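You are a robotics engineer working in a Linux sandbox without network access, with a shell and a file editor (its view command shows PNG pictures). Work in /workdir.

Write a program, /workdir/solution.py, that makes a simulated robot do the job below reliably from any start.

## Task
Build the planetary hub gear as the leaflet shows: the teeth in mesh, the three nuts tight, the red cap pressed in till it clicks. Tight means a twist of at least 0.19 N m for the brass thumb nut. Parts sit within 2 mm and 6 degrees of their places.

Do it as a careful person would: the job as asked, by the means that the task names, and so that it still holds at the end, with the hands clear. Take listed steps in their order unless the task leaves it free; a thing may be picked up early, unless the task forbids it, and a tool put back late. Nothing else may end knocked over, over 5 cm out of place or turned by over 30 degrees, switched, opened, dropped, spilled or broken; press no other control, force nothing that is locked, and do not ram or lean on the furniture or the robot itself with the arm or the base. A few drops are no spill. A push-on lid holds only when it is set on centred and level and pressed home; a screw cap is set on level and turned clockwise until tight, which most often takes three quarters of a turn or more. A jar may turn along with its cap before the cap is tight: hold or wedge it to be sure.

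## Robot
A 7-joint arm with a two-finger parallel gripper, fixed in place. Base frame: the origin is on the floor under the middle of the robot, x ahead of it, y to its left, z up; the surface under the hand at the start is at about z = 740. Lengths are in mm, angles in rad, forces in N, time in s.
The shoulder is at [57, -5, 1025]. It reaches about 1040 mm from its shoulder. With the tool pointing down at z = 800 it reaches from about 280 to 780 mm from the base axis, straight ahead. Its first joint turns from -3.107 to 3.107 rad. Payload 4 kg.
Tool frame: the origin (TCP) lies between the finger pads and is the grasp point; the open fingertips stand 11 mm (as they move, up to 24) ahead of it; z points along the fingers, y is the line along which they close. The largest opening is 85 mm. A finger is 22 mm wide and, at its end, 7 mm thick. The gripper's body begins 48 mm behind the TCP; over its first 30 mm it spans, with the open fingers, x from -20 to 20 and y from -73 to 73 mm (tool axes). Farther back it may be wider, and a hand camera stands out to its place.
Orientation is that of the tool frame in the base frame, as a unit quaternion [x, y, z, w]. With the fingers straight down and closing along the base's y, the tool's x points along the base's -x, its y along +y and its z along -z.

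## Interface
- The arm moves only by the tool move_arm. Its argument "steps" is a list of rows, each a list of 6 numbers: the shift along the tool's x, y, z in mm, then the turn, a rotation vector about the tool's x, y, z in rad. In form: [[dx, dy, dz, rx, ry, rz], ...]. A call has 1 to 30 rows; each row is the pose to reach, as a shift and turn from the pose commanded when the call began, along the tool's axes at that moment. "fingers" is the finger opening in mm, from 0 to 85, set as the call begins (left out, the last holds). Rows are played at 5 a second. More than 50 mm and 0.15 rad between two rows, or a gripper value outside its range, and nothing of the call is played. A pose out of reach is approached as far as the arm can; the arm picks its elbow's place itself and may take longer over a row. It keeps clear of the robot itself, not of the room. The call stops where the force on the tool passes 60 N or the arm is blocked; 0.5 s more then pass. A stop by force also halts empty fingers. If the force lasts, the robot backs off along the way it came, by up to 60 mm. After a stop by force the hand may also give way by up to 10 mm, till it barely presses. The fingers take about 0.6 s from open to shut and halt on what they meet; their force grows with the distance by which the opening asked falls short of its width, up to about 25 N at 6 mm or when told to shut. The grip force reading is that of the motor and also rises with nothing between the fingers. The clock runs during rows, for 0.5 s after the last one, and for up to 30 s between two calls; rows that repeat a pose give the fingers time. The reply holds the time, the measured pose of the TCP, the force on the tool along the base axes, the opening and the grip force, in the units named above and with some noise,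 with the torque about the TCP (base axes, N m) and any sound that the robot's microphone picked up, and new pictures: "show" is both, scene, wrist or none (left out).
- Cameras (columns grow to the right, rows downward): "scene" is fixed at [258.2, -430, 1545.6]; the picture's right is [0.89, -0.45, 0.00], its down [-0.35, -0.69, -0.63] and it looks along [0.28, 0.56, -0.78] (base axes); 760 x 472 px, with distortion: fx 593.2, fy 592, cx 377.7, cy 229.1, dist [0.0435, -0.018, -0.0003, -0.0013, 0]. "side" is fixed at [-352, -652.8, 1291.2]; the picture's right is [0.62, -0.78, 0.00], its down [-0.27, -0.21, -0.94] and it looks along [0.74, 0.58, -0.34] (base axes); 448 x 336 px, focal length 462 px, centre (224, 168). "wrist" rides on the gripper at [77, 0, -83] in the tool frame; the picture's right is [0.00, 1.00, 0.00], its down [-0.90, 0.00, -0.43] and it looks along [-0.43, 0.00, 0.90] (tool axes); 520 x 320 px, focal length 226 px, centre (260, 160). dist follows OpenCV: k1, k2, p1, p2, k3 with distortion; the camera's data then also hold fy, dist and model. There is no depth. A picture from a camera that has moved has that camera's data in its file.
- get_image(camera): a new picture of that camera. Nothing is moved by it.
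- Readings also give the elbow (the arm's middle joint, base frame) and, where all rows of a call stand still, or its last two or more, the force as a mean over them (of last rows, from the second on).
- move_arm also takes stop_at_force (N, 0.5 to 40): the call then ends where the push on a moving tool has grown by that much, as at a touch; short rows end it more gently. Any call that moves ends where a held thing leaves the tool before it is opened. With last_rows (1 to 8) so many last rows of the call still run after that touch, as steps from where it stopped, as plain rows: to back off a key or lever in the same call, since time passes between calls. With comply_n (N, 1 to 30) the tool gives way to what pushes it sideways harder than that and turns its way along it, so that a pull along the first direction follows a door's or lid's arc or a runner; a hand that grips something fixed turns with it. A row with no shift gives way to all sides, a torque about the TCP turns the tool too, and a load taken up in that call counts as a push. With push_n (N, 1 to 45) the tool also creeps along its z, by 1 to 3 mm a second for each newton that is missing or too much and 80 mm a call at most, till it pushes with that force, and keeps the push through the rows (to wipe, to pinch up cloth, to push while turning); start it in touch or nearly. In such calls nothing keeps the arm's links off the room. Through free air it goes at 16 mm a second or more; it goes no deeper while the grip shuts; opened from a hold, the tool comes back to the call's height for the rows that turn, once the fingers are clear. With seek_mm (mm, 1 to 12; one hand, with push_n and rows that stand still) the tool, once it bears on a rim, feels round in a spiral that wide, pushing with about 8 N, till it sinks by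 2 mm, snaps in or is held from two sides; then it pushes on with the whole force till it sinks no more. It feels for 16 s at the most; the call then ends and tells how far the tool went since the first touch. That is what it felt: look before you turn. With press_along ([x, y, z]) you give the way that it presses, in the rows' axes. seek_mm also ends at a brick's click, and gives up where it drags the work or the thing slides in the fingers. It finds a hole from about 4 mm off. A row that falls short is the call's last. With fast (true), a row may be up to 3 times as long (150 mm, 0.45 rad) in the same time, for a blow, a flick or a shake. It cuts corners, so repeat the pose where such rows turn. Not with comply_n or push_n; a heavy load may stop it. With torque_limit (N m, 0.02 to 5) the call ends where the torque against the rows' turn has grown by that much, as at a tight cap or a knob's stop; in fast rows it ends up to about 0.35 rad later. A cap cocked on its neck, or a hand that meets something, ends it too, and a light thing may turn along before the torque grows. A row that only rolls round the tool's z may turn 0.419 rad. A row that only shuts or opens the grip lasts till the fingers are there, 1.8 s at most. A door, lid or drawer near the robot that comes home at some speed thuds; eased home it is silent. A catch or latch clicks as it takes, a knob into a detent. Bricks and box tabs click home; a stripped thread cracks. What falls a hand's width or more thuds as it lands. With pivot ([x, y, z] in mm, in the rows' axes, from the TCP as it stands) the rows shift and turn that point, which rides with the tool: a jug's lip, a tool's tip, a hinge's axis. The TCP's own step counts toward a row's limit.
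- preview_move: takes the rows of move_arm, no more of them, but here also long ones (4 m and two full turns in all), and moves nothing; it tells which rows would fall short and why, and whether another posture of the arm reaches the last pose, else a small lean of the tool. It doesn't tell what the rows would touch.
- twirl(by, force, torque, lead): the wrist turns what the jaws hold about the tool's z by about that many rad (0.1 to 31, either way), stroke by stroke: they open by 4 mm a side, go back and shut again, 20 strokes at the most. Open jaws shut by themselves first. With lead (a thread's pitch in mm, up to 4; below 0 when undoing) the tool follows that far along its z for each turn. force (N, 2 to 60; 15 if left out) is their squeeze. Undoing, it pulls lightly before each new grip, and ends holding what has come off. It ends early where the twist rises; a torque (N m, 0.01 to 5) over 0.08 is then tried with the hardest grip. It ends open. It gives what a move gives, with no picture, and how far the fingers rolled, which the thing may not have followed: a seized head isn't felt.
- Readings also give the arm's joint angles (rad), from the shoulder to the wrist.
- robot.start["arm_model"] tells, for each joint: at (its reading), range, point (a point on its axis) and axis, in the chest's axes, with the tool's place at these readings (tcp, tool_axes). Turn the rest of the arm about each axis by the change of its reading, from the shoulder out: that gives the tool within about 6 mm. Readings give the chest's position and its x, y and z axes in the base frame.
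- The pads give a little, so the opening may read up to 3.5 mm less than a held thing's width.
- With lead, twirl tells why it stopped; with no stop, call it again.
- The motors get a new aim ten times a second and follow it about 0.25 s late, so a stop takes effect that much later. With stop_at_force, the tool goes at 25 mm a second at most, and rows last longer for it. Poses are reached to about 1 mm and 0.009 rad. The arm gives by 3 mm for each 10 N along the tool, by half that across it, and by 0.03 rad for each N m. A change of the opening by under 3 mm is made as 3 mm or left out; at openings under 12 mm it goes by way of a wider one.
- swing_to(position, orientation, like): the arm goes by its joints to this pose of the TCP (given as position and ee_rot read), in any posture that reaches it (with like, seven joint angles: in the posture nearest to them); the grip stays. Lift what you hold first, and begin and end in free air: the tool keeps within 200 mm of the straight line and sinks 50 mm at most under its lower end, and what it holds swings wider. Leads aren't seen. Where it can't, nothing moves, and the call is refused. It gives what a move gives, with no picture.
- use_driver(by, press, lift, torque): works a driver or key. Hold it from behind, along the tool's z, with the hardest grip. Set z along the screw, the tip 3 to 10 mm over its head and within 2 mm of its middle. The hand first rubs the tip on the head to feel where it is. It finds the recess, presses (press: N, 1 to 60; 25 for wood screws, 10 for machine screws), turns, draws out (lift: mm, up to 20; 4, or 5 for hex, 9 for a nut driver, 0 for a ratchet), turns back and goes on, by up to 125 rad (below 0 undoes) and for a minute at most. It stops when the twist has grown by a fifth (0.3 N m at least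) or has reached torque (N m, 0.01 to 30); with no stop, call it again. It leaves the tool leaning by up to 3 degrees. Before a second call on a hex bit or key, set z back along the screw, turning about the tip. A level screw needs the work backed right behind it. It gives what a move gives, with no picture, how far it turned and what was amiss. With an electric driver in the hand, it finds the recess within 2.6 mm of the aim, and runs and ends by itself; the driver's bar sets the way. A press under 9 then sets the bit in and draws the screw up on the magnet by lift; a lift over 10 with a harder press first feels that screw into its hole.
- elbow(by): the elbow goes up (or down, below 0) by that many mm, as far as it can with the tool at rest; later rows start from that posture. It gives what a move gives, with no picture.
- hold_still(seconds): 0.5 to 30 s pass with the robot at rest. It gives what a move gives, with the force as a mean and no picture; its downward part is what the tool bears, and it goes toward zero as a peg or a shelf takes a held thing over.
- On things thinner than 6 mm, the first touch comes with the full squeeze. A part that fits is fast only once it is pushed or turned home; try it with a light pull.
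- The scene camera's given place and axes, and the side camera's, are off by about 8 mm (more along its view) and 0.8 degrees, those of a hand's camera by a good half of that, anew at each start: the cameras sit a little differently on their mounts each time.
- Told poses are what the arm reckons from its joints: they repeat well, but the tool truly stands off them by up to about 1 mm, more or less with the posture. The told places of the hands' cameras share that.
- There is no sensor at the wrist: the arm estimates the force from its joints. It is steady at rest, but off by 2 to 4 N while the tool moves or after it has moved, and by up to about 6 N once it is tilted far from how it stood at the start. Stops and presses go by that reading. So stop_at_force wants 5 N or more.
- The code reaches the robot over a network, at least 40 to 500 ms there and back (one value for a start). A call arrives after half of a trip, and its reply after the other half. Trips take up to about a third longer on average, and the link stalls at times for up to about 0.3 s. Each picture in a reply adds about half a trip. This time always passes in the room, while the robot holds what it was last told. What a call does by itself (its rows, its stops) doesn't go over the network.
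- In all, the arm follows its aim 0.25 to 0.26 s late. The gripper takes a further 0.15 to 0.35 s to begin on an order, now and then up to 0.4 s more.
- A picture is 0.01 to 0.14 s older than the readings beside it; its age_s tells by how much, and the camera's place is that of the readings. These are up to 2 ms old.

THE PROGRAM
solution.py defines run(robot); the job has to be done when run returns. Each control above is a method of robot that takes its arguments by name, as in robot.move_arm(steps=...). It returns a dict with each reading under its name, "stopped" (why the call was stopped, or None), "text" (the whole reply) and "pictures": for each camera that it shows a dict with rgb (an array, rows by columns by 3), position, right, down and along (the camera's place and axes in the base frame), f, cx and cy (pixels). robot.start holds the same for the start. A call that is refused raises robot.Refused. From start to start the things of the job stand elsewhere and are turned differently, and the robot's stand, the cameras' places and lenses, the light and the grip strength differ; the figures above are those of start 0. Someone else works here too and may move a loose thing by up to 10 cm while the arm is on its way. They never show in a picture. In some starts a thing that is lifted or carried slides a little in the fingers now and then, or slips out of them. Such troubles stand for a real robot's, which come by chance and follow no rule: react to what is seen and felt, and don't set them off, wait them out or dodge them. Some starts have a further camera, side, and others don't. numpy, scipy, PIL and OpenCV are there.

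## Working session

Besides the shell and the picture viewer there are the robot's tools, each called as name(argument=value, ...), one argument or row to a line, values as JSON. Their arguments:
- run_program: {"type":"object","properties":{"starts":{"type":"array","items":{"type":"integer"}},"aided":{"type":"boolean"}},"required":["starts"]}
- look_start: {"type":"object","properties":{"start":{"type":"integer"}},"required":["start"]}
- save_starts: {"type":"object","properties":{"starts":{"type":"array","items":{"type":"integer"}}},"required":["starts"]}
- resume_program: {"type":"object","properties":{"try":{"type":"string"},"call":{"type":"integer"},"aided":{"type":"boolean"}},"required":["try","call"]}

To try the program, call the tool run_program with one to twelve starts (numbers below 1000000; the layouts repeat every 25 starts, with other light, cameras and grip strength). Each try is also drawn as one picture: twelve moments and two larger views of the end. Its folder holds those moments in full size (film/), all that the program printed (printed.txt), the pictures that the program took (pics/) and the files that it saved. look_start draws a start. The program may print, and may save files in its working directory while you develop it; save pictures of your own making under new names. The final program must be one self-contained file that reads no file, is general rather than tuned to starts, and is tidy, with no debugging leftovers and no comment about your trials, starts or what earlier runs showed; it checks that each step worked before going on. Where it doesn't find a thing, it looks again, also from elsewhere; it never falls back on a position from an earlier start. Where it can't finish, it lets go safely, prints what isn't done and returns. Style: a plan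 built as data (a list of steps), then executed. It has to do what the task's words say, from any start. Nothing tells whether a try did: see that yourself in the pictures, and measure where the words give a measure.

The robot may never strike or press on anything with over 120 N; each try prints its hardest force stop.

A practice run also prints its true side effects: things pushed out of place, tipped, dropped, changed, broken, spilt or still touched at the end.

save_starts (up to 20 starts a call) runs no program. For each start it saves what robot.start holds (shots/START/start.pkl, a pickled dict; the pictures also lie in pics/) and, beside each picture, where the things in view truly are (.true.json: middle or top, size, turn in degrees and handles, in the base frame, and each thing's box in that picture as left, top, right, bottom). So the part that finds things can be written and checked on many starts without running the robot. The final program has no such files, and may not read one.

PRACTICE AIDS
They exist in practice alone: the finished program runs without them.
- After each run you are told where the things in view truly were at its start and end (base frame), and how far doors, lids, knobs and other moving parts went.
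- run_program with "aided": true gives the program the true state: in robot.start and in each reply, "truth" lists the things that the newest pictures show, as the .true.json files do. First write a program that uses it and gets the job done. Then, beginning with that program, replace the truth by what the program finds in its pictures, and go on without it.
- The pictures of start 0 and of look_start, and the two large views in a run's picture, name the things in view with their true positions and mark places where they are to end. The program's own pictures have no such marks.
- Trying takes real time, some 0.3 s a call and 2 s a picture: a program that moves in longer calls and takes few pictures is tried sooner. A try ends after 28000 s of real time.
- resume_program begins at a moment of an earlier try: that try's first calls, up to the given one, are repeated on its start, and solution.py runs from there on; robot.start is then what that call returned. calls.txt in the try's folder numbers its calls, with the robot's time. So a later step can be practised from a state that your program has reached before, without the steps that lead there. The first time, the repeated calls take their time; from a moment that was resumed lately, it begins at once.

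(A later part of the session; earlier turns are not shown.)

```bash
cd /workdir; cat src/g_job.py
```

```text
# ---------------------------------------------------------------- the job

# Views of the carrier: turn from its heading, height of the fingertips, and distances aside and back from it.
CALIBRATION = [(0, 66, 0, 40), (0, 100, 60, 30), (0, 100, -60, 30),
               (1.6, 66, 0, 30), (1.6, 140, 0, 10), (-1.6, 140, 0, 10), (-1.6, 66, 0, 30)]
UPRIGHT_REACH = 703.0       # from the shoulder, for work on the build


class Job(Handler):
    """The steps of the leaflet."""

    def __init__(self, robot):
        super().__init__(robot)
        self.carrier_lost = False

    # ------------------------------------------------------------ the carrier and the camera

    def hole_pattern(self, view, xy):
        """The bare carrier's pose from its three dark holes."""
        steps = np.arange(-18.0, 18.1, 1.0)
        tries = np.stack(np.meshgrid(xy[0] + steps, xy[1] + steps, np.arange(0, THIRD, 0.035)), -1).reshape(-1, 3)
        xs, ys = (c + np.arange(-70.0, 70.1) for c in xy)
        plan = view.from_above([view.layer("grey")], self.floor + FLOOR_Z, xs, ys)[0]
        dark = cv2.GaussianBlur(cv2.morphologyEx(plan, cv2.MORPH_BLACKHAT, np.ones((13, 13))), (0, 0), 2)
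        depth = np.min([map_coordinates(dark, (tries[:, :2] - xy + 70).T + polar(HOLE_CIRCLE, tries[:, 2] + k * THIRD), order=1)
                        for k in range(3)], 0)
        if depth.max() < 25:
            raise Trouble("the carrier's holes do not show")
        return tries[depth.argmax()]

    def calibrate(self, xy):
        """Finds how the camera truly sits on the hand, and the bench's height, from views of the carrier."""
        arm, heading, rims, views, poses = self.arm, bearing(xy), HOLES + [DECK], [], []
        for turn, tips, aside, back in CALIBRATION:
            self.travel(self.eye_pose(xy + polar(aside, heading + np.pi / 2), heading + turn, 0.0, tips, back))
            views.append(arm.look())
            guess = self.hole_pattern(views[-1], xy)
            guess[2] = guess[2] if not poses else poses[0][2] + wrap(guess[2] - poses[0][2], THIRD)
            poses.append(fit_rims(views[-1], rims, guess, self.floor, 2.0, 0.1)[0])
            xy = poses[0][:2]
        if np.ptp(poses, 0)[2] > 0.1:
            raise Trouble("the views of the carrier do not agree")
        floor = self.floor + self.touch(np.mean(poses[3:], 0)[:2], heading, POST_Z, above=12) - POST_Z
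        if abs(floor - self.floor) > 5:
            raise Trouble("the carrier's post was not felt")

        def costs(x):
            """The unknowns are the mount, the carrier's pose, and how much holes and deck seem swollen."""
            out = [x[:3] * 0.05, x[3:6] * 60]
            for view, found in zip(views, edges):
                view.remount(x)
                out += [(rim_misses(view, rim, pixels, x[6:9], floor) - x[9 + (rim is DECK)]) * (0.5 if rim is DECK else 1)
                        for rim, pixels in zip(rims, found)]
            return np.concatenate(out)

        edges = [[edge_pixels(v, rim, pose, self.floor, 5.0 if rim is DECK else 3.0)[0] for rim in rims]
                 for v, pose in zip(views, poses)]
        state = np.r_[arm.mount, poses[0], 0, 0]
        for _ in range(2):
            state = least_squares(costs, state, loss="soft_l1", f_scale=0.15, x_scale=[1, 1, 1, .01, .01, .01, 1, 1, .02, 1, 1]).x
            misfit = np.median(abs(costs(state)))
            edges = [[edge_pixels(v, rim, state[6:9], floor)[0] for rim in rims] for v in views]
        trace("calib", state.round(3), round(floor, 2), round(misfit, 3), np.ptp(poses, 0).round(2))
        if misfit > 0.25 or norm(state[:3]) > 25:
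            raise Trouble("the views of the carrier do not agree")
        arm.mount, self.carrier, self.floor = state[:6], state[6:9], floor

    def carrier_rims(self, built):
        """The edges that show the carrier's pose with some parts on it."""
        pins = thrice(raised(PIN.rims[0], PIN.seat), HOLE_CIRCLE, 0.0)
        nuts = thrice(raised(NUT.rims[1], NUT.seat), STUD_CIRCLE, THIRD / 2)
        rims = [pins[k] if ("pin", k) in built else HOLES[k] for k in range(3)]
        rims += [nuts[k] if ("nut", k) in built else STUDS[k] for k in range(3)]
        return rims + [POST] * (("cap", 0) not in built) + [DECK] * (("ring", 0) not in built)

    def look_at_build(self, xy, yaw, back=55.0, just_placed=()):
        """Takes a picture of the build and brings the carrier's pose up to date."""
        arm, lean = self.arm, self.held.grip.set_lean if self.held else 0.0
        pose = Pose(np.r_[xy - polar(back * max(0.4, 1 - lean), yaw), self.cruise_height()], yaw, lean)
        self.travel(pose.drawn_back(reach=self.held.thing.kind.reach if self.held else WRIST_REACH))
        view = arm.look()
        if self.held:
            self.check_hold()
            kind, (middle, base) = self.held.thing.kind, self.held_place(arm.pose)
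            view.hide(np.vstack([circle(middle, kind.radius + 3, self.floor + base + z) for z in (0, kind.height)]))
        for reach in (3.0, 9.0):
            pose, share = fit_rims(view, self.carrier_rims([*self.built, *just_placed]), self.carrier, self.floor, reach, 0.01)
            trace("carrier", (pose - self.carrier).round(3), round(share, 2))
            if share > 0.38:
                self.carrier = pose
                return view
        self.carrier_lost = True
        raise Trouble("the carrier is not where it was")

    def find_carrier_again(self):
        """Looks for the build within a hand's width of where it was."""
        rims = [DECK] if ("ring", 0) not in self.built else [raised(rim, RING.seat) for rim in RING.rims]
        pose, yaw = self.carrier, bearing(self.carrier)
        for tips, back, reach in ((190, -10, 110.0), (110, 30, 16.0)):
            self.travel(self.eye_pose(pose[:2], yaw, 0.2 * (tips > 150), tips, back), fingers=0)
            view = self.arm.look()
            pose = fit_rims(view, rims, coarse_fit(view, rims, pose, self.floor, reach), self.floor, 8.0)[0]
        pose, share = fit_turned(view, self.carrier_rims(self.built), pose, self.floor)
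        trace("refound", pose.round(2), round(share, 2))
        if share < 0.4:
            raise Trouble("the carrier was not found again")
        self.move_carrier(pose)
        self.carrier_lost = False
        self.draw_carrier_in()

    def move_carrier(self, pose):
        self.mark(self.carrier[:2], CARRIER.radius + 10, True)
        self.mark(pose[:2], CARRIER.radius + 5, False)
        self.carrier = pose

    def draw_carrier_in(self):
        """Slides the carrier by its post a little towards the robot if the hand cannot stand upright over all of it."""
        arm, xy = self.arm, self.carrier[:2]
        excess = max(norm(stud.centre(self.carrier) - SHOULDER[:2]) for stud in STUDS) - UPRIGHT_REACH
        if excess <= 2 or ("planet", 0) in self.built:
            return
        length, others = min(excess + 3, 45), np.vstack([self.leaflet, self.solids()[len(self.build_solids()):]])
        shifts = [-polar(min(length / np.cos(turn), 47), bearing(xy) + turn) for turn in (0, 0.3, -0.3, 0.6, -0.6)]
        shift = max(shifts, key=lambda s: (norm(others[:, :2] - xy - s) - others[:, 2] - CARRIER.radius).min(initial=15))
        yaw = self.work_yaw(xy, CARRIER.grip_z, 20, np.arctan2(shift[1], shift[0]) + np.pi / 2, np.pi)
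        grip = Pose(np.r_[xy, self.floor + CARRIER.grip_z + tip_length(CARRIER.width)], yaw)
        self.travel(grip.shifted(25 * UP).drawn_back(), fingers=20)
        arm.go(grip.shifted(20 * UP))
        arm.feel(grip.place[2], 8.0, 4.0)
        arm.stay(fingers=0)
        arm.send(arm.pose.way_to(grip.shifted(np.r_[shift, 0]), 2.0))
        trace("dragged", shift.round(1), (arm.place - grip.place).round(1), arm.reply["contact_force"], arm.gap)
        self.move_carrier(np.r_[arm.place[:2], self.carrier[2]])
        arm.stay(fingers=22)
        self.travel(self.eye_pose(self.carrier[:2], bearing(xy), 0, 66, 40))
        view, rims = arm.look(), self.carrier_rims(self.built)
        self.carrier = fit_turned(view, rims, fit_rims(view, rims[6:], self.carrier, self.floor, 4.0)[0], self.floor)[0]
        trace("carrier at", self.carrier.round(2))

    # ------------------------------------------------------------ putting in

    def work_yaw(self, xy, height, gap=0.0, angle=0.0, period=0.2):
        """Of the yaws `angle` plus periods, the one that gives the hand room and reach and is nearest to straight out.

        `height` is that of the held part or, with an empty hand, that of the fingertips.
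        """
        heading, obstacles = bearing(xy), self.obstacles(over=height)
        reach = self.held.thing.kind.reach if self.held else WRIST_REACH
        gap += self.held.grip.width if self.held else 0

        def rating(yaw):
            pose = self.hold_pose(xy, height, yaw) if self.held else Pose(np.r_[xy, self.floor + height + tip_length(gap)], yaw)
            room = clearance([pose, pose.shifted(40 * UP)], gap, obstacles)
            return min(room, 6) + 2 * min(room, 1.5) - abs(yaw - heading) - 99 * (not pose.in_reach(reach))

        turns = wrap(angle - heading, period) + period * np.arange(-12, 13)
        return max(heading + turns[abs(turns) < 2.5], key=rating)

    def lower_in(self, xy, yaw, enter, seat, slack=1.5):
        """Takes the held part from above the height `enter`, where it meets the build, down to `seat`."""
        arm, kind = self.arm, self.held.thing.kind
        home = self.hold_pose(xy, seat, yaw)
        self.travel(home.shifted((enter + 11 - seat) * UP))
        for attempt in range(5):
            arm.feel(home.place[2] - 1.5, 7.0)
            self.check_hold()
            height = self.held_place(arm.pose.at_height(arm.place[2]))[1]
            trace("lowered", self.held.thing.name, round(height - seat, 2), (arm.place - home.place)[:2].round(2), arm.reply["contact_force"])
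            if height < seat + slack:
                return
            if attempt == 4 or height > enter + 3:
                break
            if kind in (PLANET, SUN) and height < enter - 6 and attempt > 0:
                arm.roll(np.pi / kind.teeth * attempt * (-1) ** attempt, step=0.03, push_n=5)
                arm.ease_off(5)
            else:
                arm.seek(10, 2.5 + attempt)
        raise Trouble(f"the {self.held.thing.name} does not go home")

    def seen_in_place(self, name, index):
        kind, yaw = KINDS[name], self.arm.pose.yaw
        for back in (25, 55, 0):
            view = self.look_at_build(self.seat(name, index), yaw, back, [(name, index)])
            seat, base = self.seat(name, index), self.floor + kind.seat
            pose, share = fit_rims(view, kind.rims, seat, base, 3.0)
            trace("seat", name, index, (pose[:2] - seat).round(2), round(share, 2), round(kind.phase(view, pose, base)[1], 2))
            if share > 0.4 and norm(pose[:2] - seat) < 2.0 and kind.phase(view, pose, base)[1] > 0.55:
                return True
        return False

    def felt_in_place(self, name, index):
        """Whether the top of the ring, at three places, or of a pin is at its height."""
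        top, spots = KINDS[name].seat + KINDS[name].height, [self.seat(name, index)]
        if name == "ring":
            spots = [spots[0] + polar(57, bearing(self.carrier) + np.pi + k * THIRD) for k in range(3)]
        return all(abs(self.touch(xy, self.work_yaw(xy, top), top, above=6) - top) < 1.2 for xy in spots)

    def in_place(self, thing, index):
        """Checks whether a part that left the fingers sits in its place, and then counts it as built."""
        name = thing.name
        if self.seen_in_place(name, index) and (name not in ("ring", "pin") or self.felt_in_place(name, index)):
            self.count_as_built(thing, index)
        return (name, index) in self.built

    def confirm(self, thing, index):
        if not self.in_place(thing, index):
            raise Trouble(f"the {thing.name} does not sit in its place")

    def fell_home(self, name, index):
        """Whether a part that only has to drop in, and left the fingers near its place, has come to sit there."""
        near = [t for t in self.things if t.name == name and t.axis is None and norm(t.xy - self.seat(name, index)) < 60]
        return name not in ("carrier", "nut", "cap") and any(self.in_place(thing, index) for thing in near[:1])

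    def count_as_built(self, thing, index):
        self.things.remove(thing)
        self.built.append((thing.name, index))

    # ------------------------------------------------------------ the steps

    def place_carrier(self, _):
        self.carrier, self.things, self.stands = None, [], []
        views = self.survey()
        self.take_stock(views, ["carrier"])
        if not self.things:
            raise Trouble("the carrier was not found")
        xy = max(self.things, key=lambda t: t.score).xy
        self.things = []
        self.calibrate(xy)
        for view in views:
            view.remount(self.arm.mount)
        self.map_bench(views)
        self.take_stock(views, self.wanted_names())
        self.draw_carrier_in()

    def fit_ring(self, _):
        self.pick("ring")
        yaw = self.work_yaw(self.seat("ring"), RING.seat, 6)
        self.look_at_build(self.seat("ring"), yaw, 75)
        self.lower_in(self.seat("ring"), yaw, FLOOR_Z + 4, RING.seat, 2.5)      # the inner finger lands on the carrier first
        self.confirm(self.let_go(RING.seat), 0)

    def fit_pin(self, index):
        self.pick("pin")
        yaw = self.work_yaw(self.seat("pin", index), PIN.seat, 6)
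        self.look_at_build(self.seat("pin", index), yaw)
        self.lower_in(self.seat("pin", index), yaw, FLOOR_Z, PIN.seat, 3.0)
        self.confirm(self.let_go(PIN.seat), index)

    def fit_washer(self, index):
        enter = PIN.seat + PIN.height if index < 3 else POST_Z
        self.pick("washer")
        yaw = self.work_yaw(self.seat("washer", index), enter - 10, 4)
        self.look_at_build(self.seat("washer", index), yaw)
        self.lower_in(self.seat("washer", index), yaw, enter + 1, enter - 10, 3.0)
        self.confirm(self.let_go(WASHER.seat, 4), index)

    def fit_planet(self, index):
        self.pick("planet")
        yaw = self.work_yaw(self.seat("planet", index), PLANET.seat, 6)
        view = self.look_at_build(self.seat("planet", index), yaw, 45)
        out, (phase, clear) = self.carrier[2] + index * THIRD, RING.phase(view, self.carrier, self.floor + RING.seat)
        tooth = out + (wrap(phase - out, 2 * np.pi / RING.teeth) * RING.teeth + np.pi) / PLANET.teeth
        trace("ringphase", np.degrees(phase).round(2), round(clear, 2))
        yaw += wrap(tooth - self.held.turn - yaw, 2 * np.pi / PLANET.teeth)
        self.lower_in(self.seat("planet", index), yaw, PIN.seat + PIN.height + 1, PLANET.seat)
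        self.confirm(self.let_go(PLANET.seat), index)

    def sun_tooth(self, view):
        """The angle at which a tooth of the sun meshes with the planets, and how far each of them wants it from there."""
        teeth, weights = [], []
        for k in range(3):
            out, (phase, clear) = self.carrier[2] + k * THIRD, PLANET.phase(view, self.seat("planet", k), self.floor + PLANET.seat)
            teeth.append(out + (np.pi - wrap(phase - out - np.pi, 2 * np.pi / PLANET.teeth) * PLANET.teeth) / SUN.teeth)
            weights.append(clear ** 2)
        tooth = np.angle(np.dot(weights, np.exp(1j * SUN.teeth * np.array(teeth)))) / SUN.teeth
        trace("sunphase", np.degrees(tooth).round(1), np.degrees(wrap(np.array(teeth) - tooth, np.pi / 6)).round(1), np.sqrt(weights).round(2))
        return tooth, wrap(np.array(teeth) - tooth, 2 * np.pi / SUN.teeth)

    def line_up_planets(self):
        """Turns planets within their play until all three leave the same gaps for the sun."""
        arm = self.arm
        for _ in range(3):
            _, offsets = self.sun_tooth(self.look_at_build(self.seat("sun"), self.work_yaw(self.seat("sun"), STUD_Z), 30))
            if np.ptp(offsets) < 0.075:
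                return
            offsets -= np.median(offsets)
            index = int(abs(offsets).argmax())
            xy, tips = self.seat("planet", index), PLANET.seat + PLANET.grip_z + 1
            grip = Pose(np.r_[xy, self.floor + tips + tip_length(PLANET.width)], self.work_yaw(xy, tips, PLANET.width + 7))
            self.travel(grip.shifted(16 * UP), fingers=PLANET.width + 7)
            arm.feel(grip.place[2], 8.0, 3.0)
            arm.stay(fingers=PLANET.width - 3)
            arm.roll(offsets[index] * SUN.teeth / PLANET.teeth, step=0.03)
            arm.stay(fingers=PLANET.width + 7)

    def fit_sun(self, _):
        if not any(t.name == "sun" and t.base > 0 for t in self.things):
            self.line_up_planets()
        self.pick("sun")
        yaw = self.work_yaw(self.seat("sun"), SUN.seat, 4)
        tooth, _ = self.sun_tooth(self.look_at_build(self.seat("sun"), yaw, 45))
        yaw = self.work_yaw(self.seat("sun"), SUN.seat, 4, tooth - self.held.turn, 2 * np.pi / SUN.teeth)
        self.lower_in(self.seat("sun"), yaw, POST_Z + 3, SUN.seat)
        self.confirm(self.let_go(SUN.seat, 4), 0)

    def fit_cover(self, _):
        self.pick("cover")
        yaw = self.work_yaw(self.seat("cover"), STUD_Z, 6, self.carrier[2] - self.held.turn, THIRD)
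        self.look_at_build(self.seat("cover"), yaw, 85)
        yaw += wrap(self.carrier[2] - self.held.turn - yaw, THIRD)
        self.lower_in(self.seat("cover"), yaw, STUD_Z, COVER.seat, 2.0)
        self.confirm(self.let_go(COVER.seat), 0)

    def stroke_range(self, xy):
        """The lowest and highest yaw between which the hand can roll over a stud."""
        runs = [[]]
        for yaw in bearing(xy) + np.linspace(-2.5, 2.5, 26):
            if clearance([Pose(np.r_[xy, self.floor + NUT_TIPS + 24], yaw)], 32, self.leaflet) > 0:
                runs[-1].append(yaw)
            else:
                runs.append([])
        widest = max(runs, key=len)
        if len(widest) < 5:
            raise Trouble("there is no room to turn the nut")
        return widest[0], widest[-1]

    def start_nut(self, index):
        """Sets a nut on its stud and turns it until a light pull no longer lifts it."""
        arm = self.arm
        self.pick("nut")
        low, high = self.stroke_range(self.seat("nut", index))
        yaw = np.clip(bearing(self.seat("nut", index)), min(low + 2.5, high), high)
        self.look_at_build(self.seat("nut", index), yaw)
        self.lower_in(self.seat("nut", index), yaw, STUD_Z, STUD_Z - 2.5, 1.7)
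        for _ in range(3):
            arm.send([arm.pose.shifted(-1.3 * UP)])
            arm.roll(low - arm.pose.yaw)
            resting = arm.place[2]
            caught = arm.feel(resting + 5, 6.0, 1.0)
            trace("pull", caught, round(arm.place[2] - resting, 2), arm.reply["contact_force"])
            self.check_hold()
            if caught:
                self.count_as_built(self.let_go(STUD_Z - 2, 7), index)
                return
            arm.roll(high - low)
            arm.feel(resting - 4, 6.0, 1.0)
        raise Trouble("the nut does not take on its thread")

    def nut_slack(self, index):
        """How far a nut stands above the height at which it bears on the cover."""
        xy, top = self.seat("nut", index), NUT.seat + NUT.height
        slack = self.touch(xy, self.work_yaw(xy, top, 8), top, 8, 10) - top
        trace("nutslack", round(slack, 2))
        if slack < -2:
            raise Trouble("the nut is not on its stud")
        return slack

    def turn_nut(self, index, angle, opening, step):
        """Turns the fingers clockwise on a nut, stroke by stroke, by an angle or until it twice holds against them."""
        arm, xy, wide = self.arm, self.seat("nut", index), NUT.width + 7
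        low, high = self.stroke_range(xy)
        first = np.clip(bearing(xy) + angle / 2, min(low + angle, high), high)
        self.travel(Pose(np.r_[xy, self.floor + NUT_TIPS + tip_length(NUT.width) + 16], first), fingers=wide)
        if arm.feel(arm.pose.place[2] - 16, 9.0, 4.0) and arm.pose.tips(wide) > self.floor + NUT_TIPS + 3:
            raise Trouble("the fingers do not get round the nut")
        stops = 0
        while angle > 0.2 and stops < 2:
            stopped = arm.roll(-min(angle, first - low), step, 3, fingers=opening, torque_limit=NUT_TWIST)
            trace("stroke", stopped, round(first - arm.pose.yaw, 2), arm.gap, arm.reply["gripper_force"], arm.reply["ft_torque"][2], arm.reply["contact_force"])
            angle, stops = angle - max(first - arm.pose.yaw, 0.1), (stops + 1) * stopped
            arm.roll(first - arm.pose.yaw if angle > 0.2 and stops < 2 else 0.0, wait=3, fingers=wide)

    def tighten_nut(self, index):
        """Runs a nut down until a further turn brings it no lower, and ends with a slow stroke in the hardest grip."""
        self.look_at_build(self.seat("nut", index), self.work_yaw(self.seat("nut", index), NUT_TIPS), 25)
        slack = self.nut_slack(index)
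        for _ in range(4):
            self.turn_nut(index, 2 * np.pi * max(slack / NUT_LEAD, 1.0), NUT.width - 3.5, 0.41)
            before, slack = slack, self.nut_slack(index)
            if slack < 1.5 and before - slack < 0.5 * NUT_LEAD:
                self.turn_nut(index, 1.2, 0.0, 0.045)
                return
        raise Trouble("the nut does not come down on the cover")

    def fit_cap(self, _):
        arm, top = self.arm, CAP.seat + CAP.height
        self.pick("cap")
        yaw = self.work_yaw(self.seat("cap"), CAP.seat, 3.5)
        self.look_at_build(self.seat("cap"), yaw)
        arm.sounds = []
        self.lower_in(self.seat("cap"), yaw, 62, CAP.seat, 3.0)
        cap = self.let_go(CAP.seat, 3.5)
        self.touch(self.seat("cap"), yaw, top, above=6)
        trace("captop", round(arm.place[2] - self.floor - 24.1, 2), arm.sounds)
        for force in (16, 28, 40):
            arm.feel(self.floor + top + tip_length(0) - 5 - GIVE * force, force, 1.0)
            trace("press", force, round(arm.place[2] - self.floor - 24.1, 2), arm.sounds)
            if any("snap" in sound or "click" in sound for sound in arm.sounds):
                self.confirm(cap, 0)
                return
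        raise Trouble("the cap does not click home")

    # ------------------------------------------------------------ before and after

    def recover(self):
        """Gets back to a state from which a step can begin."""
        self.empty_hand()
        if self.carrier_lost:
            self.find_carrier_again()

    def withdraw(self):
        """Lets go of everything and takes the hand clear."""
        arm = self.arm
        for _ in range(3):
            try:
                self.empty_hand()
                arm.stay(fingers=max(arm.gap, 20))
                arm.go(arm.pose.at_height(max(arm.place[2], self.cruise_height() + 20)).drawn_back())
                arm.go(arm.pose.shifted(60 * UP).drawn_back(480))
                return
            except (Trouble, arm.robot.Refused) as trouble:
                print(f"Withdrawing: {trouble}")


@dataclass
class Step:
    text: str
    part: str
    index: int
    action: Callable


PLAN = [
    Step("find the carrier", "carrier", 0, Job.place_carrier),
    Step("lay the ring gear on the carrier", "ring", 0, Job.fit_ring),
    *[Step(f"stand pin {k + 1} in its hole", "pin", k, Job.fit_pin) for k in range(3)],
    *[Step(f"slip washer {k + 1} on", "washer", k, Job.fit_washer) for k in range(4)],
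    *[Step(f"mesh planet {k + 1} with the ring", "planet", k, Job.fit_planet) for k in range(3)],
    Step("mesh the sun with the planets", "sun", 0, Job.fit_sun),
    Step("put the cover on", "cover", 0, Job.fit_cover),
    *[step for k in range(3) for step in (Step(f"start nut {k + 1} on its stud", "nut", k, Job.start_nut),
                                          Step(f"tighten nut {k + 1}", "nut", k, Job.tighten_nut))],
    Step("press the cap in", "cap", 0, Job.fit_cap),
]
ATTEMPTS = 10


def perform(job, step):
    """Tries a step until its checks pass; says whether they did."""
    for _ in range(ATTEMPTS):
        try:
            job.recover()
            trace("STEP", step.text)
            if not job.fell_home(step.part, step.index):
                step.action(job, step.index)
            return True
        except (Trouble, job.arm.robot.Refused) as trouble:
            trace("TROUBLE", trouble)
            print(f"While trying to {step.text}: {trouble}")
    return False


def run(robot):
    job, steps_left = Job(robot), list(PLAN)
    trace("JOB", job, steps_left)
    try:
        while steps_left and perform(job, steps_left[0]):
            steps_left.pop(0)
    finally:
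        job.withdraw()
        print("Not done: " + "; ".join(step.text for step in steps_left) if steps_left else "The hub gear is built.")
```

```bash
cd /workdir; cat src/f_hand.py
```

```text
# ---------------------------------------------------------------- handling parts

# Survey views: heading from the shoulder, the camera's distance from it, and the tool's lean.
SURVEY = [(0.7, 420, 0.2), (-0.1, 420, 0.2), (-0.28, 560, 0.44), (0.28, 560, 0.44), (0.8, 560, 0.44),
          (0.7, 650, 0.73), (0.25, 650, 0.73), (-0.2, 650, 0.73)]
# The leans at which the hand works close to the bench; the first and the last are a right angle apart.
LEANS = np.r_[-0.52, -0.25, np.arange(8) * 0.15]


@dataclass
class Grip:
    pose: Pose
    width: float
    set_lean: float     # with which the part is put down or in


@dataclass
class Held:
    """A part in the fingers; `middle` and `axis` are in the tool's axes, and `turn` counts from its yaw."""
    thing: Thing
    grip: Grip
    middle: np.ndarray
    axis: np.ndarray
    turn: float


class Handler(Scene):
    """Finds loose parts, takes them, carries them and sets them upright."""

    def __init__(self, robot):
        super().__init__()
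        self.arm, self.held = Arm(robot), None
        self.doubted, self.failed_grips = [], []

    # ------------------------------------------------------------ getting about

    def held_place(self, pose):
        """Where the held part is with the tool at a pose: under its middle, and the height of its lowest point."""
        middle = pose.place + pose.axes() @ self.held.middle
        return middle[:2], middle[2] - self.floor - self.held.thing.kind.depth(pose.axes()[2] @ self.held.axis)

    def hold_pose(self, xy, base, yaw):
        """The tool's pose that puts the held part's middle over a point and its lowest point at a height."""
        pose = Pose(np.zeros(3), yaw, self.held.grip.set_lean)
        now_xy, now_base = self.held_place(pose)
        return pose.shifted(np.r_[xy - now_xy, base - now_base])

    def cruise_height(self):
        """The height of the tool at which the fingers and what they hold pass over everything."""
        top = max([STUD_Z] + [solid[3] for solid in self.build_solids()]) + 10
        return max(self.floor + top + 24, self.hold_pose(np.zeros(2), top, 0.0).place[2] if self.held else 0)

    def lifted(self, pose, solids):
        """The pose at the least height at which the hand and its part pass well over what is below."""
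        kind, (xy, base) = self.held.thing.kind, self.held_place(pose)
        bodies = np.vstack([pose.hand(self.arm.gap), (*xy, np.hypot(kind.radius, kind.height / 2), self.floor + base)])
        near = norm(bodies[:, None, :2] - solids[:, :2]) < bodies[:, 2:3] + solids[:, 2] + 28
        ground = np.where(near, solids[:, 3], self.floor + 22).max(1, initial=self.floor + 22)
        return pose.shifted(UP * (ground + 10 - bodies[:, 3]).max())

    def begin_high(self, pose):
        """Rises, draws back and swings into the usual posture at a pose high over the near bench."""
        arm = self.arm
        arm.go(arm.pose.at_height(max(arm.place[2], self.cruise_height())).drawn_back())
        arm.go(arm.pose.drawn_back(480).at_height(max(arm.place[2], self.floor + 240)), fingers=20)
        arm.unfold(pose)

    def travel(self, end, **options):
        """Goes to a pose. An empty hand that is to stand upright gets there in the usual posture."""
        for arrived in (False, True):
            if not self.held and end.lean == 0 and self.arm.wrist_flipped():
                gap, heading = self.arm.gap, bearing(self.arm.place)
                self.begin_high(Pose(np.r_[SHOULDER[:2] + polar(420, heading), self.floor + 260], heading))
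                options.setdefault("fingers", gap)
            elif arrived:
                return
            self.cross(end, **options)

    def cross(self, end, **options):
        """Goes up, across and down, drawing back towards the robot where the leaflet is in the way.

        A part is carried over bare bench where that can be, and no higher than needed.
        """
        arm, kind = self.arm, self.held.thing.kind if self.held else None
        reach = kind.reach if kind else WRIST_REACH
        if clearance([end], options.get("fingers", arm.gap), self.leaflet) < -4:
            raise Trouble("the leaflet is in the way")
        z = max(self.cruise_height(), min(arm.pose.place[2], end.place[2]))
        up, over = (p.at_height(max(z, p.place[2])).drawn_back(reach=reach) for p in (arm.pose, end))
        routes = [[up, over]] + [[up, up.drawn_back(r, reach), over.drawn_back(r, reach), over] for r in (620, 520)]
        step = 45.0 if not kind else 22.0 if kind.heavy else 32.0
        carried = kind and norm(up.place - over.place) > 100
        if carried:
            middle = up.way_to(over, 10.0)
            middle = middle[len(middle) // 2]
            via = self.detour(self.held_place(up)[0], self.held_place(over)[0], kind.radius)
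            routes.insert(0, [up, middle.shifted(np.r_[via - self.held_place(middle)[0], 0]), over])
            solids = self.solids()
            routes = [[self.lifted(p, solids).drawn_back(reach=reach) for p in [up, *way_along(route, 0.9 * step)]]
                      for route in routes]
        for route in routes:
            if clearance(way_along(route, 32.0), arm.gap, self.leaflet) >= 12:
                break
        else:
            route = max(routes, key=lambda r: round(clearance(way_along(r, 32.0), arm.gap, self.leaflet)))
        if carried:
            arm.go(*route, step=step, eased=False)
            route = []
        elif options.get("fingers", 99) < arm.gap - 3 and up.place[2] > arm.place[2] + 15:
            arm.go(route.pop(0))
        route = [arm.pose, *route, end]
        legs = [b for a, b in zip(route, route[1:]) if norm(a.place - b.place) + abs(a.yaw - b.yaw) + abs(a.lean - b.lean) > 0.01]
        arm.go(*legs or [end], step=step, **options)
        self.check_hold()

    def check_hold(self):
        if self.held and abs(self.arm.gap - self.held.grip.width) > 4.5:
            raise Trouble(f"the {self.held.thing.name} slipped in the fingers")

    def raised_clear(self, pose, gap, without=None):
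        """The pose, raised as far as it takes to have the hand clear of what is known."""
        obstacles = self.obstacles(without)
        for _ in range(8):
            if clearance([pose], gap, obstacles) > 6:
                break
            pose = pose.shifted(8 * UP).drawn_back()
        return pose

    def eye_pose(self, xy, yaw, lean, tips, back=55.0):
        """A pose that has a point of the bench well in view, with the fingertips at least so high."""
        pose = Pose(np.r_[xy - polar(back * np.clip(1 - lean, 0.4, 1), yaw), self.floor + tips + 24], yaw, lean)
        return self.raised_clear(pose.drawn_back(), self.arm.gap)

    def touch(self, xy, yaw, height, gap=0.0, above=5.0):
        """Feels with the fingertips for a top near a height, and returns the height that they got to."""
        over = Pose(np.r_[xy, self.floor + height + tip_length(gap) + above], yaw)
        self.travel(over, fingers=gap)
        self.arm.feel(over.place[2] - above - 6, step=1.0)
        trace("touched", round(self.arm.place[2] - tip_length(gap) - self.floor - height, 2))
        return self.arm.place[2] - tip_length(gap) - self.floor

    # ------------------------------------------------------------ finding parts

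    def survey(self, twist=0.0):
        """Takes pictures of the whole bench."""
        arm, views = self.arm, []
        for heading, radius, lean in SURVEY:
            yaw = heading + twist
            pose = Pose(np.r_[SHOULDER[:2] + polar(radius, yaw), self.floor + 330] - attitude(yaw, lean) @ CAMERA, yaw, lean)
            if not views:
                self.begin_high(pose)
            arm.go(pose)
            views.append(arm.look())
        self.map_bench(views)
        return views

    def wanted_names(self):
        return list({s.part: None for s in PLAN if s.part != "carrier" and (s.part, s.index) not in self.built})

    def measure(self, thing):
        """Brings the place and turn of a standing part up to date from close by; says whether it is there."""
        kind, base, grip = thing.kind, self.floor + thing.base, self.choose_grip(replace(thing, measured=True), thing).pose
        tips = thing.base + kind.height + (50 if kind.heavy else 20)
        for rise, back in ((0, 40 if kind.heavy else 55), (25, 25)):
            self.travel(self.eye_pose(thing.xy, grip.yaw, grip.lean, tips + rise, back), fingers=kind.width + 10)
            view = self.arm.look()
            pose, share = fit_rims(view, kind.rims, thing.xy, base, 12.0 if kind.heavy else 8.0)
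            pose[2], clear = kind.phase(view, pose, base)
            if kind is COVER:
                pose, share = fit_turned(view, kind.rims + COVER_HOLES, pose, base)
            trace("measure", thing.name, pose.round(2), (pose[:2] - thing.xy).round(1), round(share, 2), round(clear, 2))
            thing.measured = share >= 0.6 and clear >= 0.4
            if thing.measured:
                thing.xy, thing.turn = pose[:2], pose[2]
                break
        return thing.measured

    def locate(self, thing):
        """Finds how a part lies that is somewhere near its noted place; says whether it is there."""
        kind = thing.kind
        twins = [t.xy for t in self.things if t.name == thing.name and t is not thing and t.base == 0 and t.laid_out]
        twins += [self.seat(name, index) for name, index in self.built if name == thing.name]
        solids = np.vstack([self.solids(thing), *[(*xy, 0.7 * kind.radius + 3, np.inf) for xy in twins]])
        for least in (0.56, 0.78):
            near, yaw, views = thing.xy, bearing(thing.xy), []
            lean = next((k for k in LEANS[2:] if Pose(np.r_[near, self.floor + 100], yaw, k).stretch() < 700), LEANS[-1])
            for aside, back in ((80, 40), (0, 10), (-80, 40)):
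                self.travel(self.eye_pose(near + polar(aside, yaw + np.pi / 2), yaw, lean, 48 + kind.radius, back), fingers=0)
                views.append(self.arm.look())
            colours = [colour_layers(view, self.hue)[kind.colour] for view in views]
            score, middle, axis = fit_outline(views, colours, kind, near, self.floor, solids)
            trace("LOCATE", thing.name, round(score, 2), near.round(), (middle - self.floor * UP).round(1), axis.round(2), _keep(self, thing, views, solids, middle))
            if score < least:
                return False
            thing.settle(middle, axis, self.floor)
            if score > 0.85 and norm(thing.xy - near) < 25:
                break
        return True

    def inspect(self, thing):
        """Learns enough about a noted part to take it; says whether it is there."""
        if thing.stands() and self.measure(thing):
            return True
        if thing.laid_out or not self.locate(thing):
            return False
        if thing.stands() and (thing.base == 0 or thing.kind is WASHER):
            self.measure(thing)
        return True

    def doubts(self, thing):
        return sum(name == thing.name and norm(xy - thing.xy) < 15 for name, xy in self.doubted)

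    def find(self, name):
        """Goes to a loose part of that kind and looks at it. If it is not as noted, the bench is searched anew."""
        for twist in (None, 0.12, -0.12):
            guesses = []
            if twist is not None:
                views = self.survey(twist)
                self.take_stock(views, self.wanted_names(), name)
                guesses = self.strays(views, name)
            noted = sorted((t for t in self.things if t.name == name), key=lambda t: self.doubts(t) - t.score)
            for thing in [t for t in noted[:1] if self.doubts(t) < 3] if twist is None else noted + guesses:
                self.things = [t for t in self.things if t is not thing] + [thing]
                self.doubted.append((name, thing.xy))
                if self.inspect(thing):
                    self.doubted.pop()
                    return thing
                self.things.remove(thing)
        raise Trouble(f"no {name} was found")

    # ------------------------------------------------------------ choosing a grip

    def usual_grips(self, thing, yaw, lean, set_lean):
        """Grips on a part that is more or less upright: by its hub, head or edge, or by the ring's wall."""
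        kind, axes = thing.kind, attitude(yaw, lean)
        point = thing.middle(self.floor) + (kind.grip_z - kind.height / 2) * thing.axis
        back = np.interp(lean, [0, 0.3 if kind is WASHER else 0.8], [FINGER_HALF_WIDTH, 1])
        place = point - np.r_[polar(back, yaw), 0] + axes @ [FINGER_HALF_WIDTH, 0, -tip_length(kind.width)]
        walls = [side * RING_WALL_R * axes[:, 1] for side in (1, -1)] if kind is RING else [np.zeros(3)]
        return [Grip(Pose(place + wall - (wall @ thing.axis) * UP, yaw, lean), kind.width, set_lean) for wall in walls]

    def fallen_grip(self, thing, yaw, lean, set_lean, off_centre):
        """A grip across the widest place of a part, with the fingers off the ground now and when it is put down."""
        kind, axes, middle = thing.kind, attitude(yaw, lean), thing.middle(self.floor)
        radius, low, high = max(kind.profile)
        tips = middle + ((low + high - kind.height) / 2 + off_centre) * thing.axis + 6 * axes[:, 2]
        for up in (UP, axes @ attitude(yaw, set_lean)[2]):
            lowest = up @ (tips - middle) - FINGER_HALF_WIDTH * abs(up @ axes[:, 0])
            tips = tips + up * max(0.0, 0.7 - kind.depth(up @ thing.axis) - lowest)
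        return Grip(Pose(tips - tip_length(2 * radius) * axes[:, 2], yaw, lean), 2 * radius, set_lean)

    def grips(self, thing):
        """Yields the grips for a part, each with a cost for the handling that it leaves to be done."""
        kind, heading = thing.kind, bearing(thing.xy)
        on_rack = kind is WASHER and thing.laid_out     # its ribs leave the edge free only along the rack
        along = self.rack_angle + np.pi / 2 if on_rack else np.arctan2(thing.axis[1], thing.axis[0])
        yaws = heading + wrap(along - heading, np.pi) + np.pi * np.arange(-1, 2)
        for yaw in yaws if on_rack else np.r_[yaws, heading + 0.26 * np.arange(-9, 10)]:
            askew = abs(thing.axis[:2] @ polar(1, yaw + np.pi / 2))
            tilt = np.arctan2(thing.axis[:2] @ polar(1, yaw), thing.axis[2])
            for lean in LEANS if askew < 0.3 else []:
                cost = abs(yaw - heading) + 5 * abs(lean) + 30 * askew
                if thing.axis[2] > 0.88 or kind.flat:
                    # A washer on a flat top is pinched best by the corners of leaning fingers.
                    if lean >= (0.4 if kind is WASHER and not on_rack else 0):
                        cost += 25 * (lean > 0 and thing.measured and kind is not WASHER)
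                        set_lean = np.clip(lean + tilt, LEANS[0], LEANS[-1])
                        yield from ((cost, grip) for grip in self.usual_grips(thing, yaw, lean, set_lean))
                    continue
                turns = [(0, tilt)] + [(15, wrap(tilt + side)) for side in (np.pi / 2, -np.pi / 2) if abs(tilt) > 2.2]
                more, turn = next(((more, turn) for more, turn in turns if LEANS[0] - 0.2 < lean + turn < LEANS[-1] + 0.2), (30, 0))
                set_lean = np.clip(lean + turn, LEANS[0], LEANS[-1])
                for off_centre in (0, -9, 9, -18, 18) if kind is PIN and thing.base > 0 else (0,):
                    yield cost + more + 0.3 * abs(off_centre), self.fallen_grip(thing, yaw, lean, set_lean, off_centre)

    def choose_grip(self, thing, noted=None):
        """The grip that is easiest, keeps clear of other things and has not failed before."""
        obstacles, reach = self.obstacles(noted or thing, thing.base), thing.kind.reach

        def rating(option):
            cost, grip = option
            pose = grip.pose
            room = clearance([pose, pose.shifted(25 * UP)], grip.width + 9, obstacles)
            failed = sum(norm(p.place - pose.place) < 20 and abs(p.yaw - pose.yaw) + abs(p.lean - pose.lean) / 2 < 0.2
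                         for p in self.failed_grips)
            return 3 * min(room, 3) + min(room, 12) - cost - 10 * failed

        options = [(cost, g) for cost, g in self.grips(thing) if g.pose.in_reach(reach) and g.pose.shifted(18 * UP).in_reach(reach)]
        if not options:
            self.doubted.append((thing.name, thing.xy))
            raise Trouble(f"the {thing.name} is out of reach")
        return max(options, key=rating)[1]

    # ------------------------------------------------------------ taking and putting down

    def grasp(self, thing, grip):
        """Closes the fingers on a part and lifts it a little."""
        arm, kind, pose = self.arm, thing.kind, grip.pose
        top = thing.middle(self.floor)[2] + kind.depth(-thing.axis[2])
        above, opening = pose.shifted(UP * (top - pose.tips(grip.width) + 5)), grip.width + 9 + 3 * kind.heavy
        if thing.measured and abs(pose.yaw - arm.pose.yaw) < 0.3:
            arm.go(above.at_height(max(arm.pose.place[2], above.place[2])).drawn_back(), above)
        else:
            self.travel(above.at_height(self.raised_clear(above, opening, thing).place[2]), fingers=opening)
        pinch = kind is WASHER and not thing.laid_out
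        deeper = 4 if pinch or (kind.heavy and not thing.measured) else 0
        touched = arm.feel(pose.place[2] - deeper, 8.0, 1.0 if pinch else 3.0)
        if touched and arm.place[2] > pose.place[2] + (2.5 if thing.measured and not pinch else 6):
            raise Trouble(f"the fingers met something on the way to the {thing.name}")
        if touched and pinch:
            thing.base = arm.pose.tips(grip.width) - self.floor
            arm.send([arm.pose.shifted(-14 * GIVE * UP)])
        arm.stay(fingers=0)
        middle, axis = arm.axes.T @ (thing.middle(self.floor) - arm.place), arm.axes.T @ thing.axis
        trace("grip", thing.name, middle.round(2), arm.gap, arm.reply["gripper_force"], arm.reply["contact_force"], round(pose.yaw - bearing(thing.xy), 2), round(pose.lean, 2), round(grip.set_lean, 2))
        if abs(arm.gap - grip.width) > 3.2:
            arm.send([arm.pose.at_height(arm.place[2] + 2)], fingers=opening)
            raise Trouble(f"the fingers missed the {thing.name}")
        middle[1], axis[1] = np.sign(middle[1]) * RING_WALL_R if kind is RING else 0, 0
        self.held = Held(thing, grip, middle, axis / norm(axis), thing.turn - pose.yaw)
        self.things.remove(thing)
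        if thing.measured and thing.base == 0:
            self.mark(thing.xy, kind.radius + 15, True)
        if thing.laid_out:
            self.doubted += [(thing.name, thing.xy)] * 2
        arm.go(pose.shifted(18 * UP), step=5.0)
        self.check_hold()

    def pick(self, name):
        """Takes a part so that it can be put in. One that is far off or has fallen is first stood up near by."""
        for _ in range(5):
            thing = self.find(name)
            grip = self.choose_grip(thing)
            try:
                self.grasp(thing, grip)
            except Trouble:
                self.failed_grips.append(grip.pose)
                if not self.held:
                    self.doubted.append((name, thing.xy))
                raise
            if thing.measured and (grip.pose.lean == 0 or name == "washer"):
                return
            self.put_down()
        raise Trouble(f"the {name} does not come to stand")

    def free_place(self):
        """A bare spot and a yaw for putting the held part down, with room for the hand to take it again."""
        held, obstacles = self.held, self.obstacles()
        kind, spots = held.thing.kind, self.easy_spots()
        ratings = np.minimum(self.room(spots) - kind.radius, 50) - 0.02 * norm(spots - self.arm.place[:2])
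        fallen = held.thing.axis[2] < 0.88
        options = []
        for k in np.argsort(-ratings)[:12]:
            for yaw in bearing(spots[k]) + np.array([-1.2, 1.2] if fallen else [0, -0.8, 0.8]):
                poses = [self.hold_pose(spots[k], 0.0, yaw)]
                poses += [Pose(np.r_[spots[k], self.floor + 22], yaw, lean) for lean in LEANS[[0, -1]] if fallen]
                room = clearance(poses, held.grip.width + 10, obstacles)
                rating = ratings[k] + 2 * min(room, 12) - 2 * abs(yaw - bearing(spots[k]))
                options.append((rating - 99 * sum(not pose.in_reach(kind.reach) for pose in poses), k, yaw))
        _, k, yaw = max(options)
        return spots[k], yaw

    def put_down(self):
        """Sets the held part on the bare bench."""
        spot, yaw = self.free_place()
        pose = self.hold_pose(spot, 0.0, yaw)
        upright = pose.axes()[2] @ self.held.axis > 0.95
        self.travel(pose.shifted(14 * UP))
        self.arm.feel(pose.place[2] - 6)
        self.check_hold()
        trace("put down", self.held.thing.name, spot, round(self.arm.place[2] - pose.place[2], 1), round(yaw - bearing(spot), 2), round(pose.lean, 2), upright)
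        thing = self.let_go(0.0)
        self.mark(spot, thing.kind.radius + 5, False)
        if upright and abs(self.arm.pose.lean - pose.lean) < 0.1:
            thing.axis = UP

    def let_go(self, base, margin=6.0):
        """Opens the fingers and lifts them. The part is noted as loose, lying in a way not yet known."""
        arm, held = self.arm, self.held
        thing = Thing(held.thing.name, self.held_place(arm.pose)[0], base, axis=None)
        arm.stay(fingers=held.grip.width + margin)
        self.things.append(thing)
        self.held = None
        arm.go(arm.pose.shifted(24 * UP).drawn_back(), step=10.0)
        return thing

    def empty_hand(self):
        """Puts down what the fingers still hold, or notes where a part that slipped out may lie."""
        arm, held = self.arm, self.held
        if not held:
            return
        arm.stay(fingers=0)
        if arm.gap > 1.2:
            held.grip.width = arm.gap
            self.put_down()
            return
        xy = self.held_place(arm.pose)[0]
        behind = held.thing.xy - xy
        self.things.append(Thing(held.thing.name, xy + behind * min(1.0, 20 / (norm(behind) + 1e-6)), 0.0, axis=None))
        self.held = None
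```

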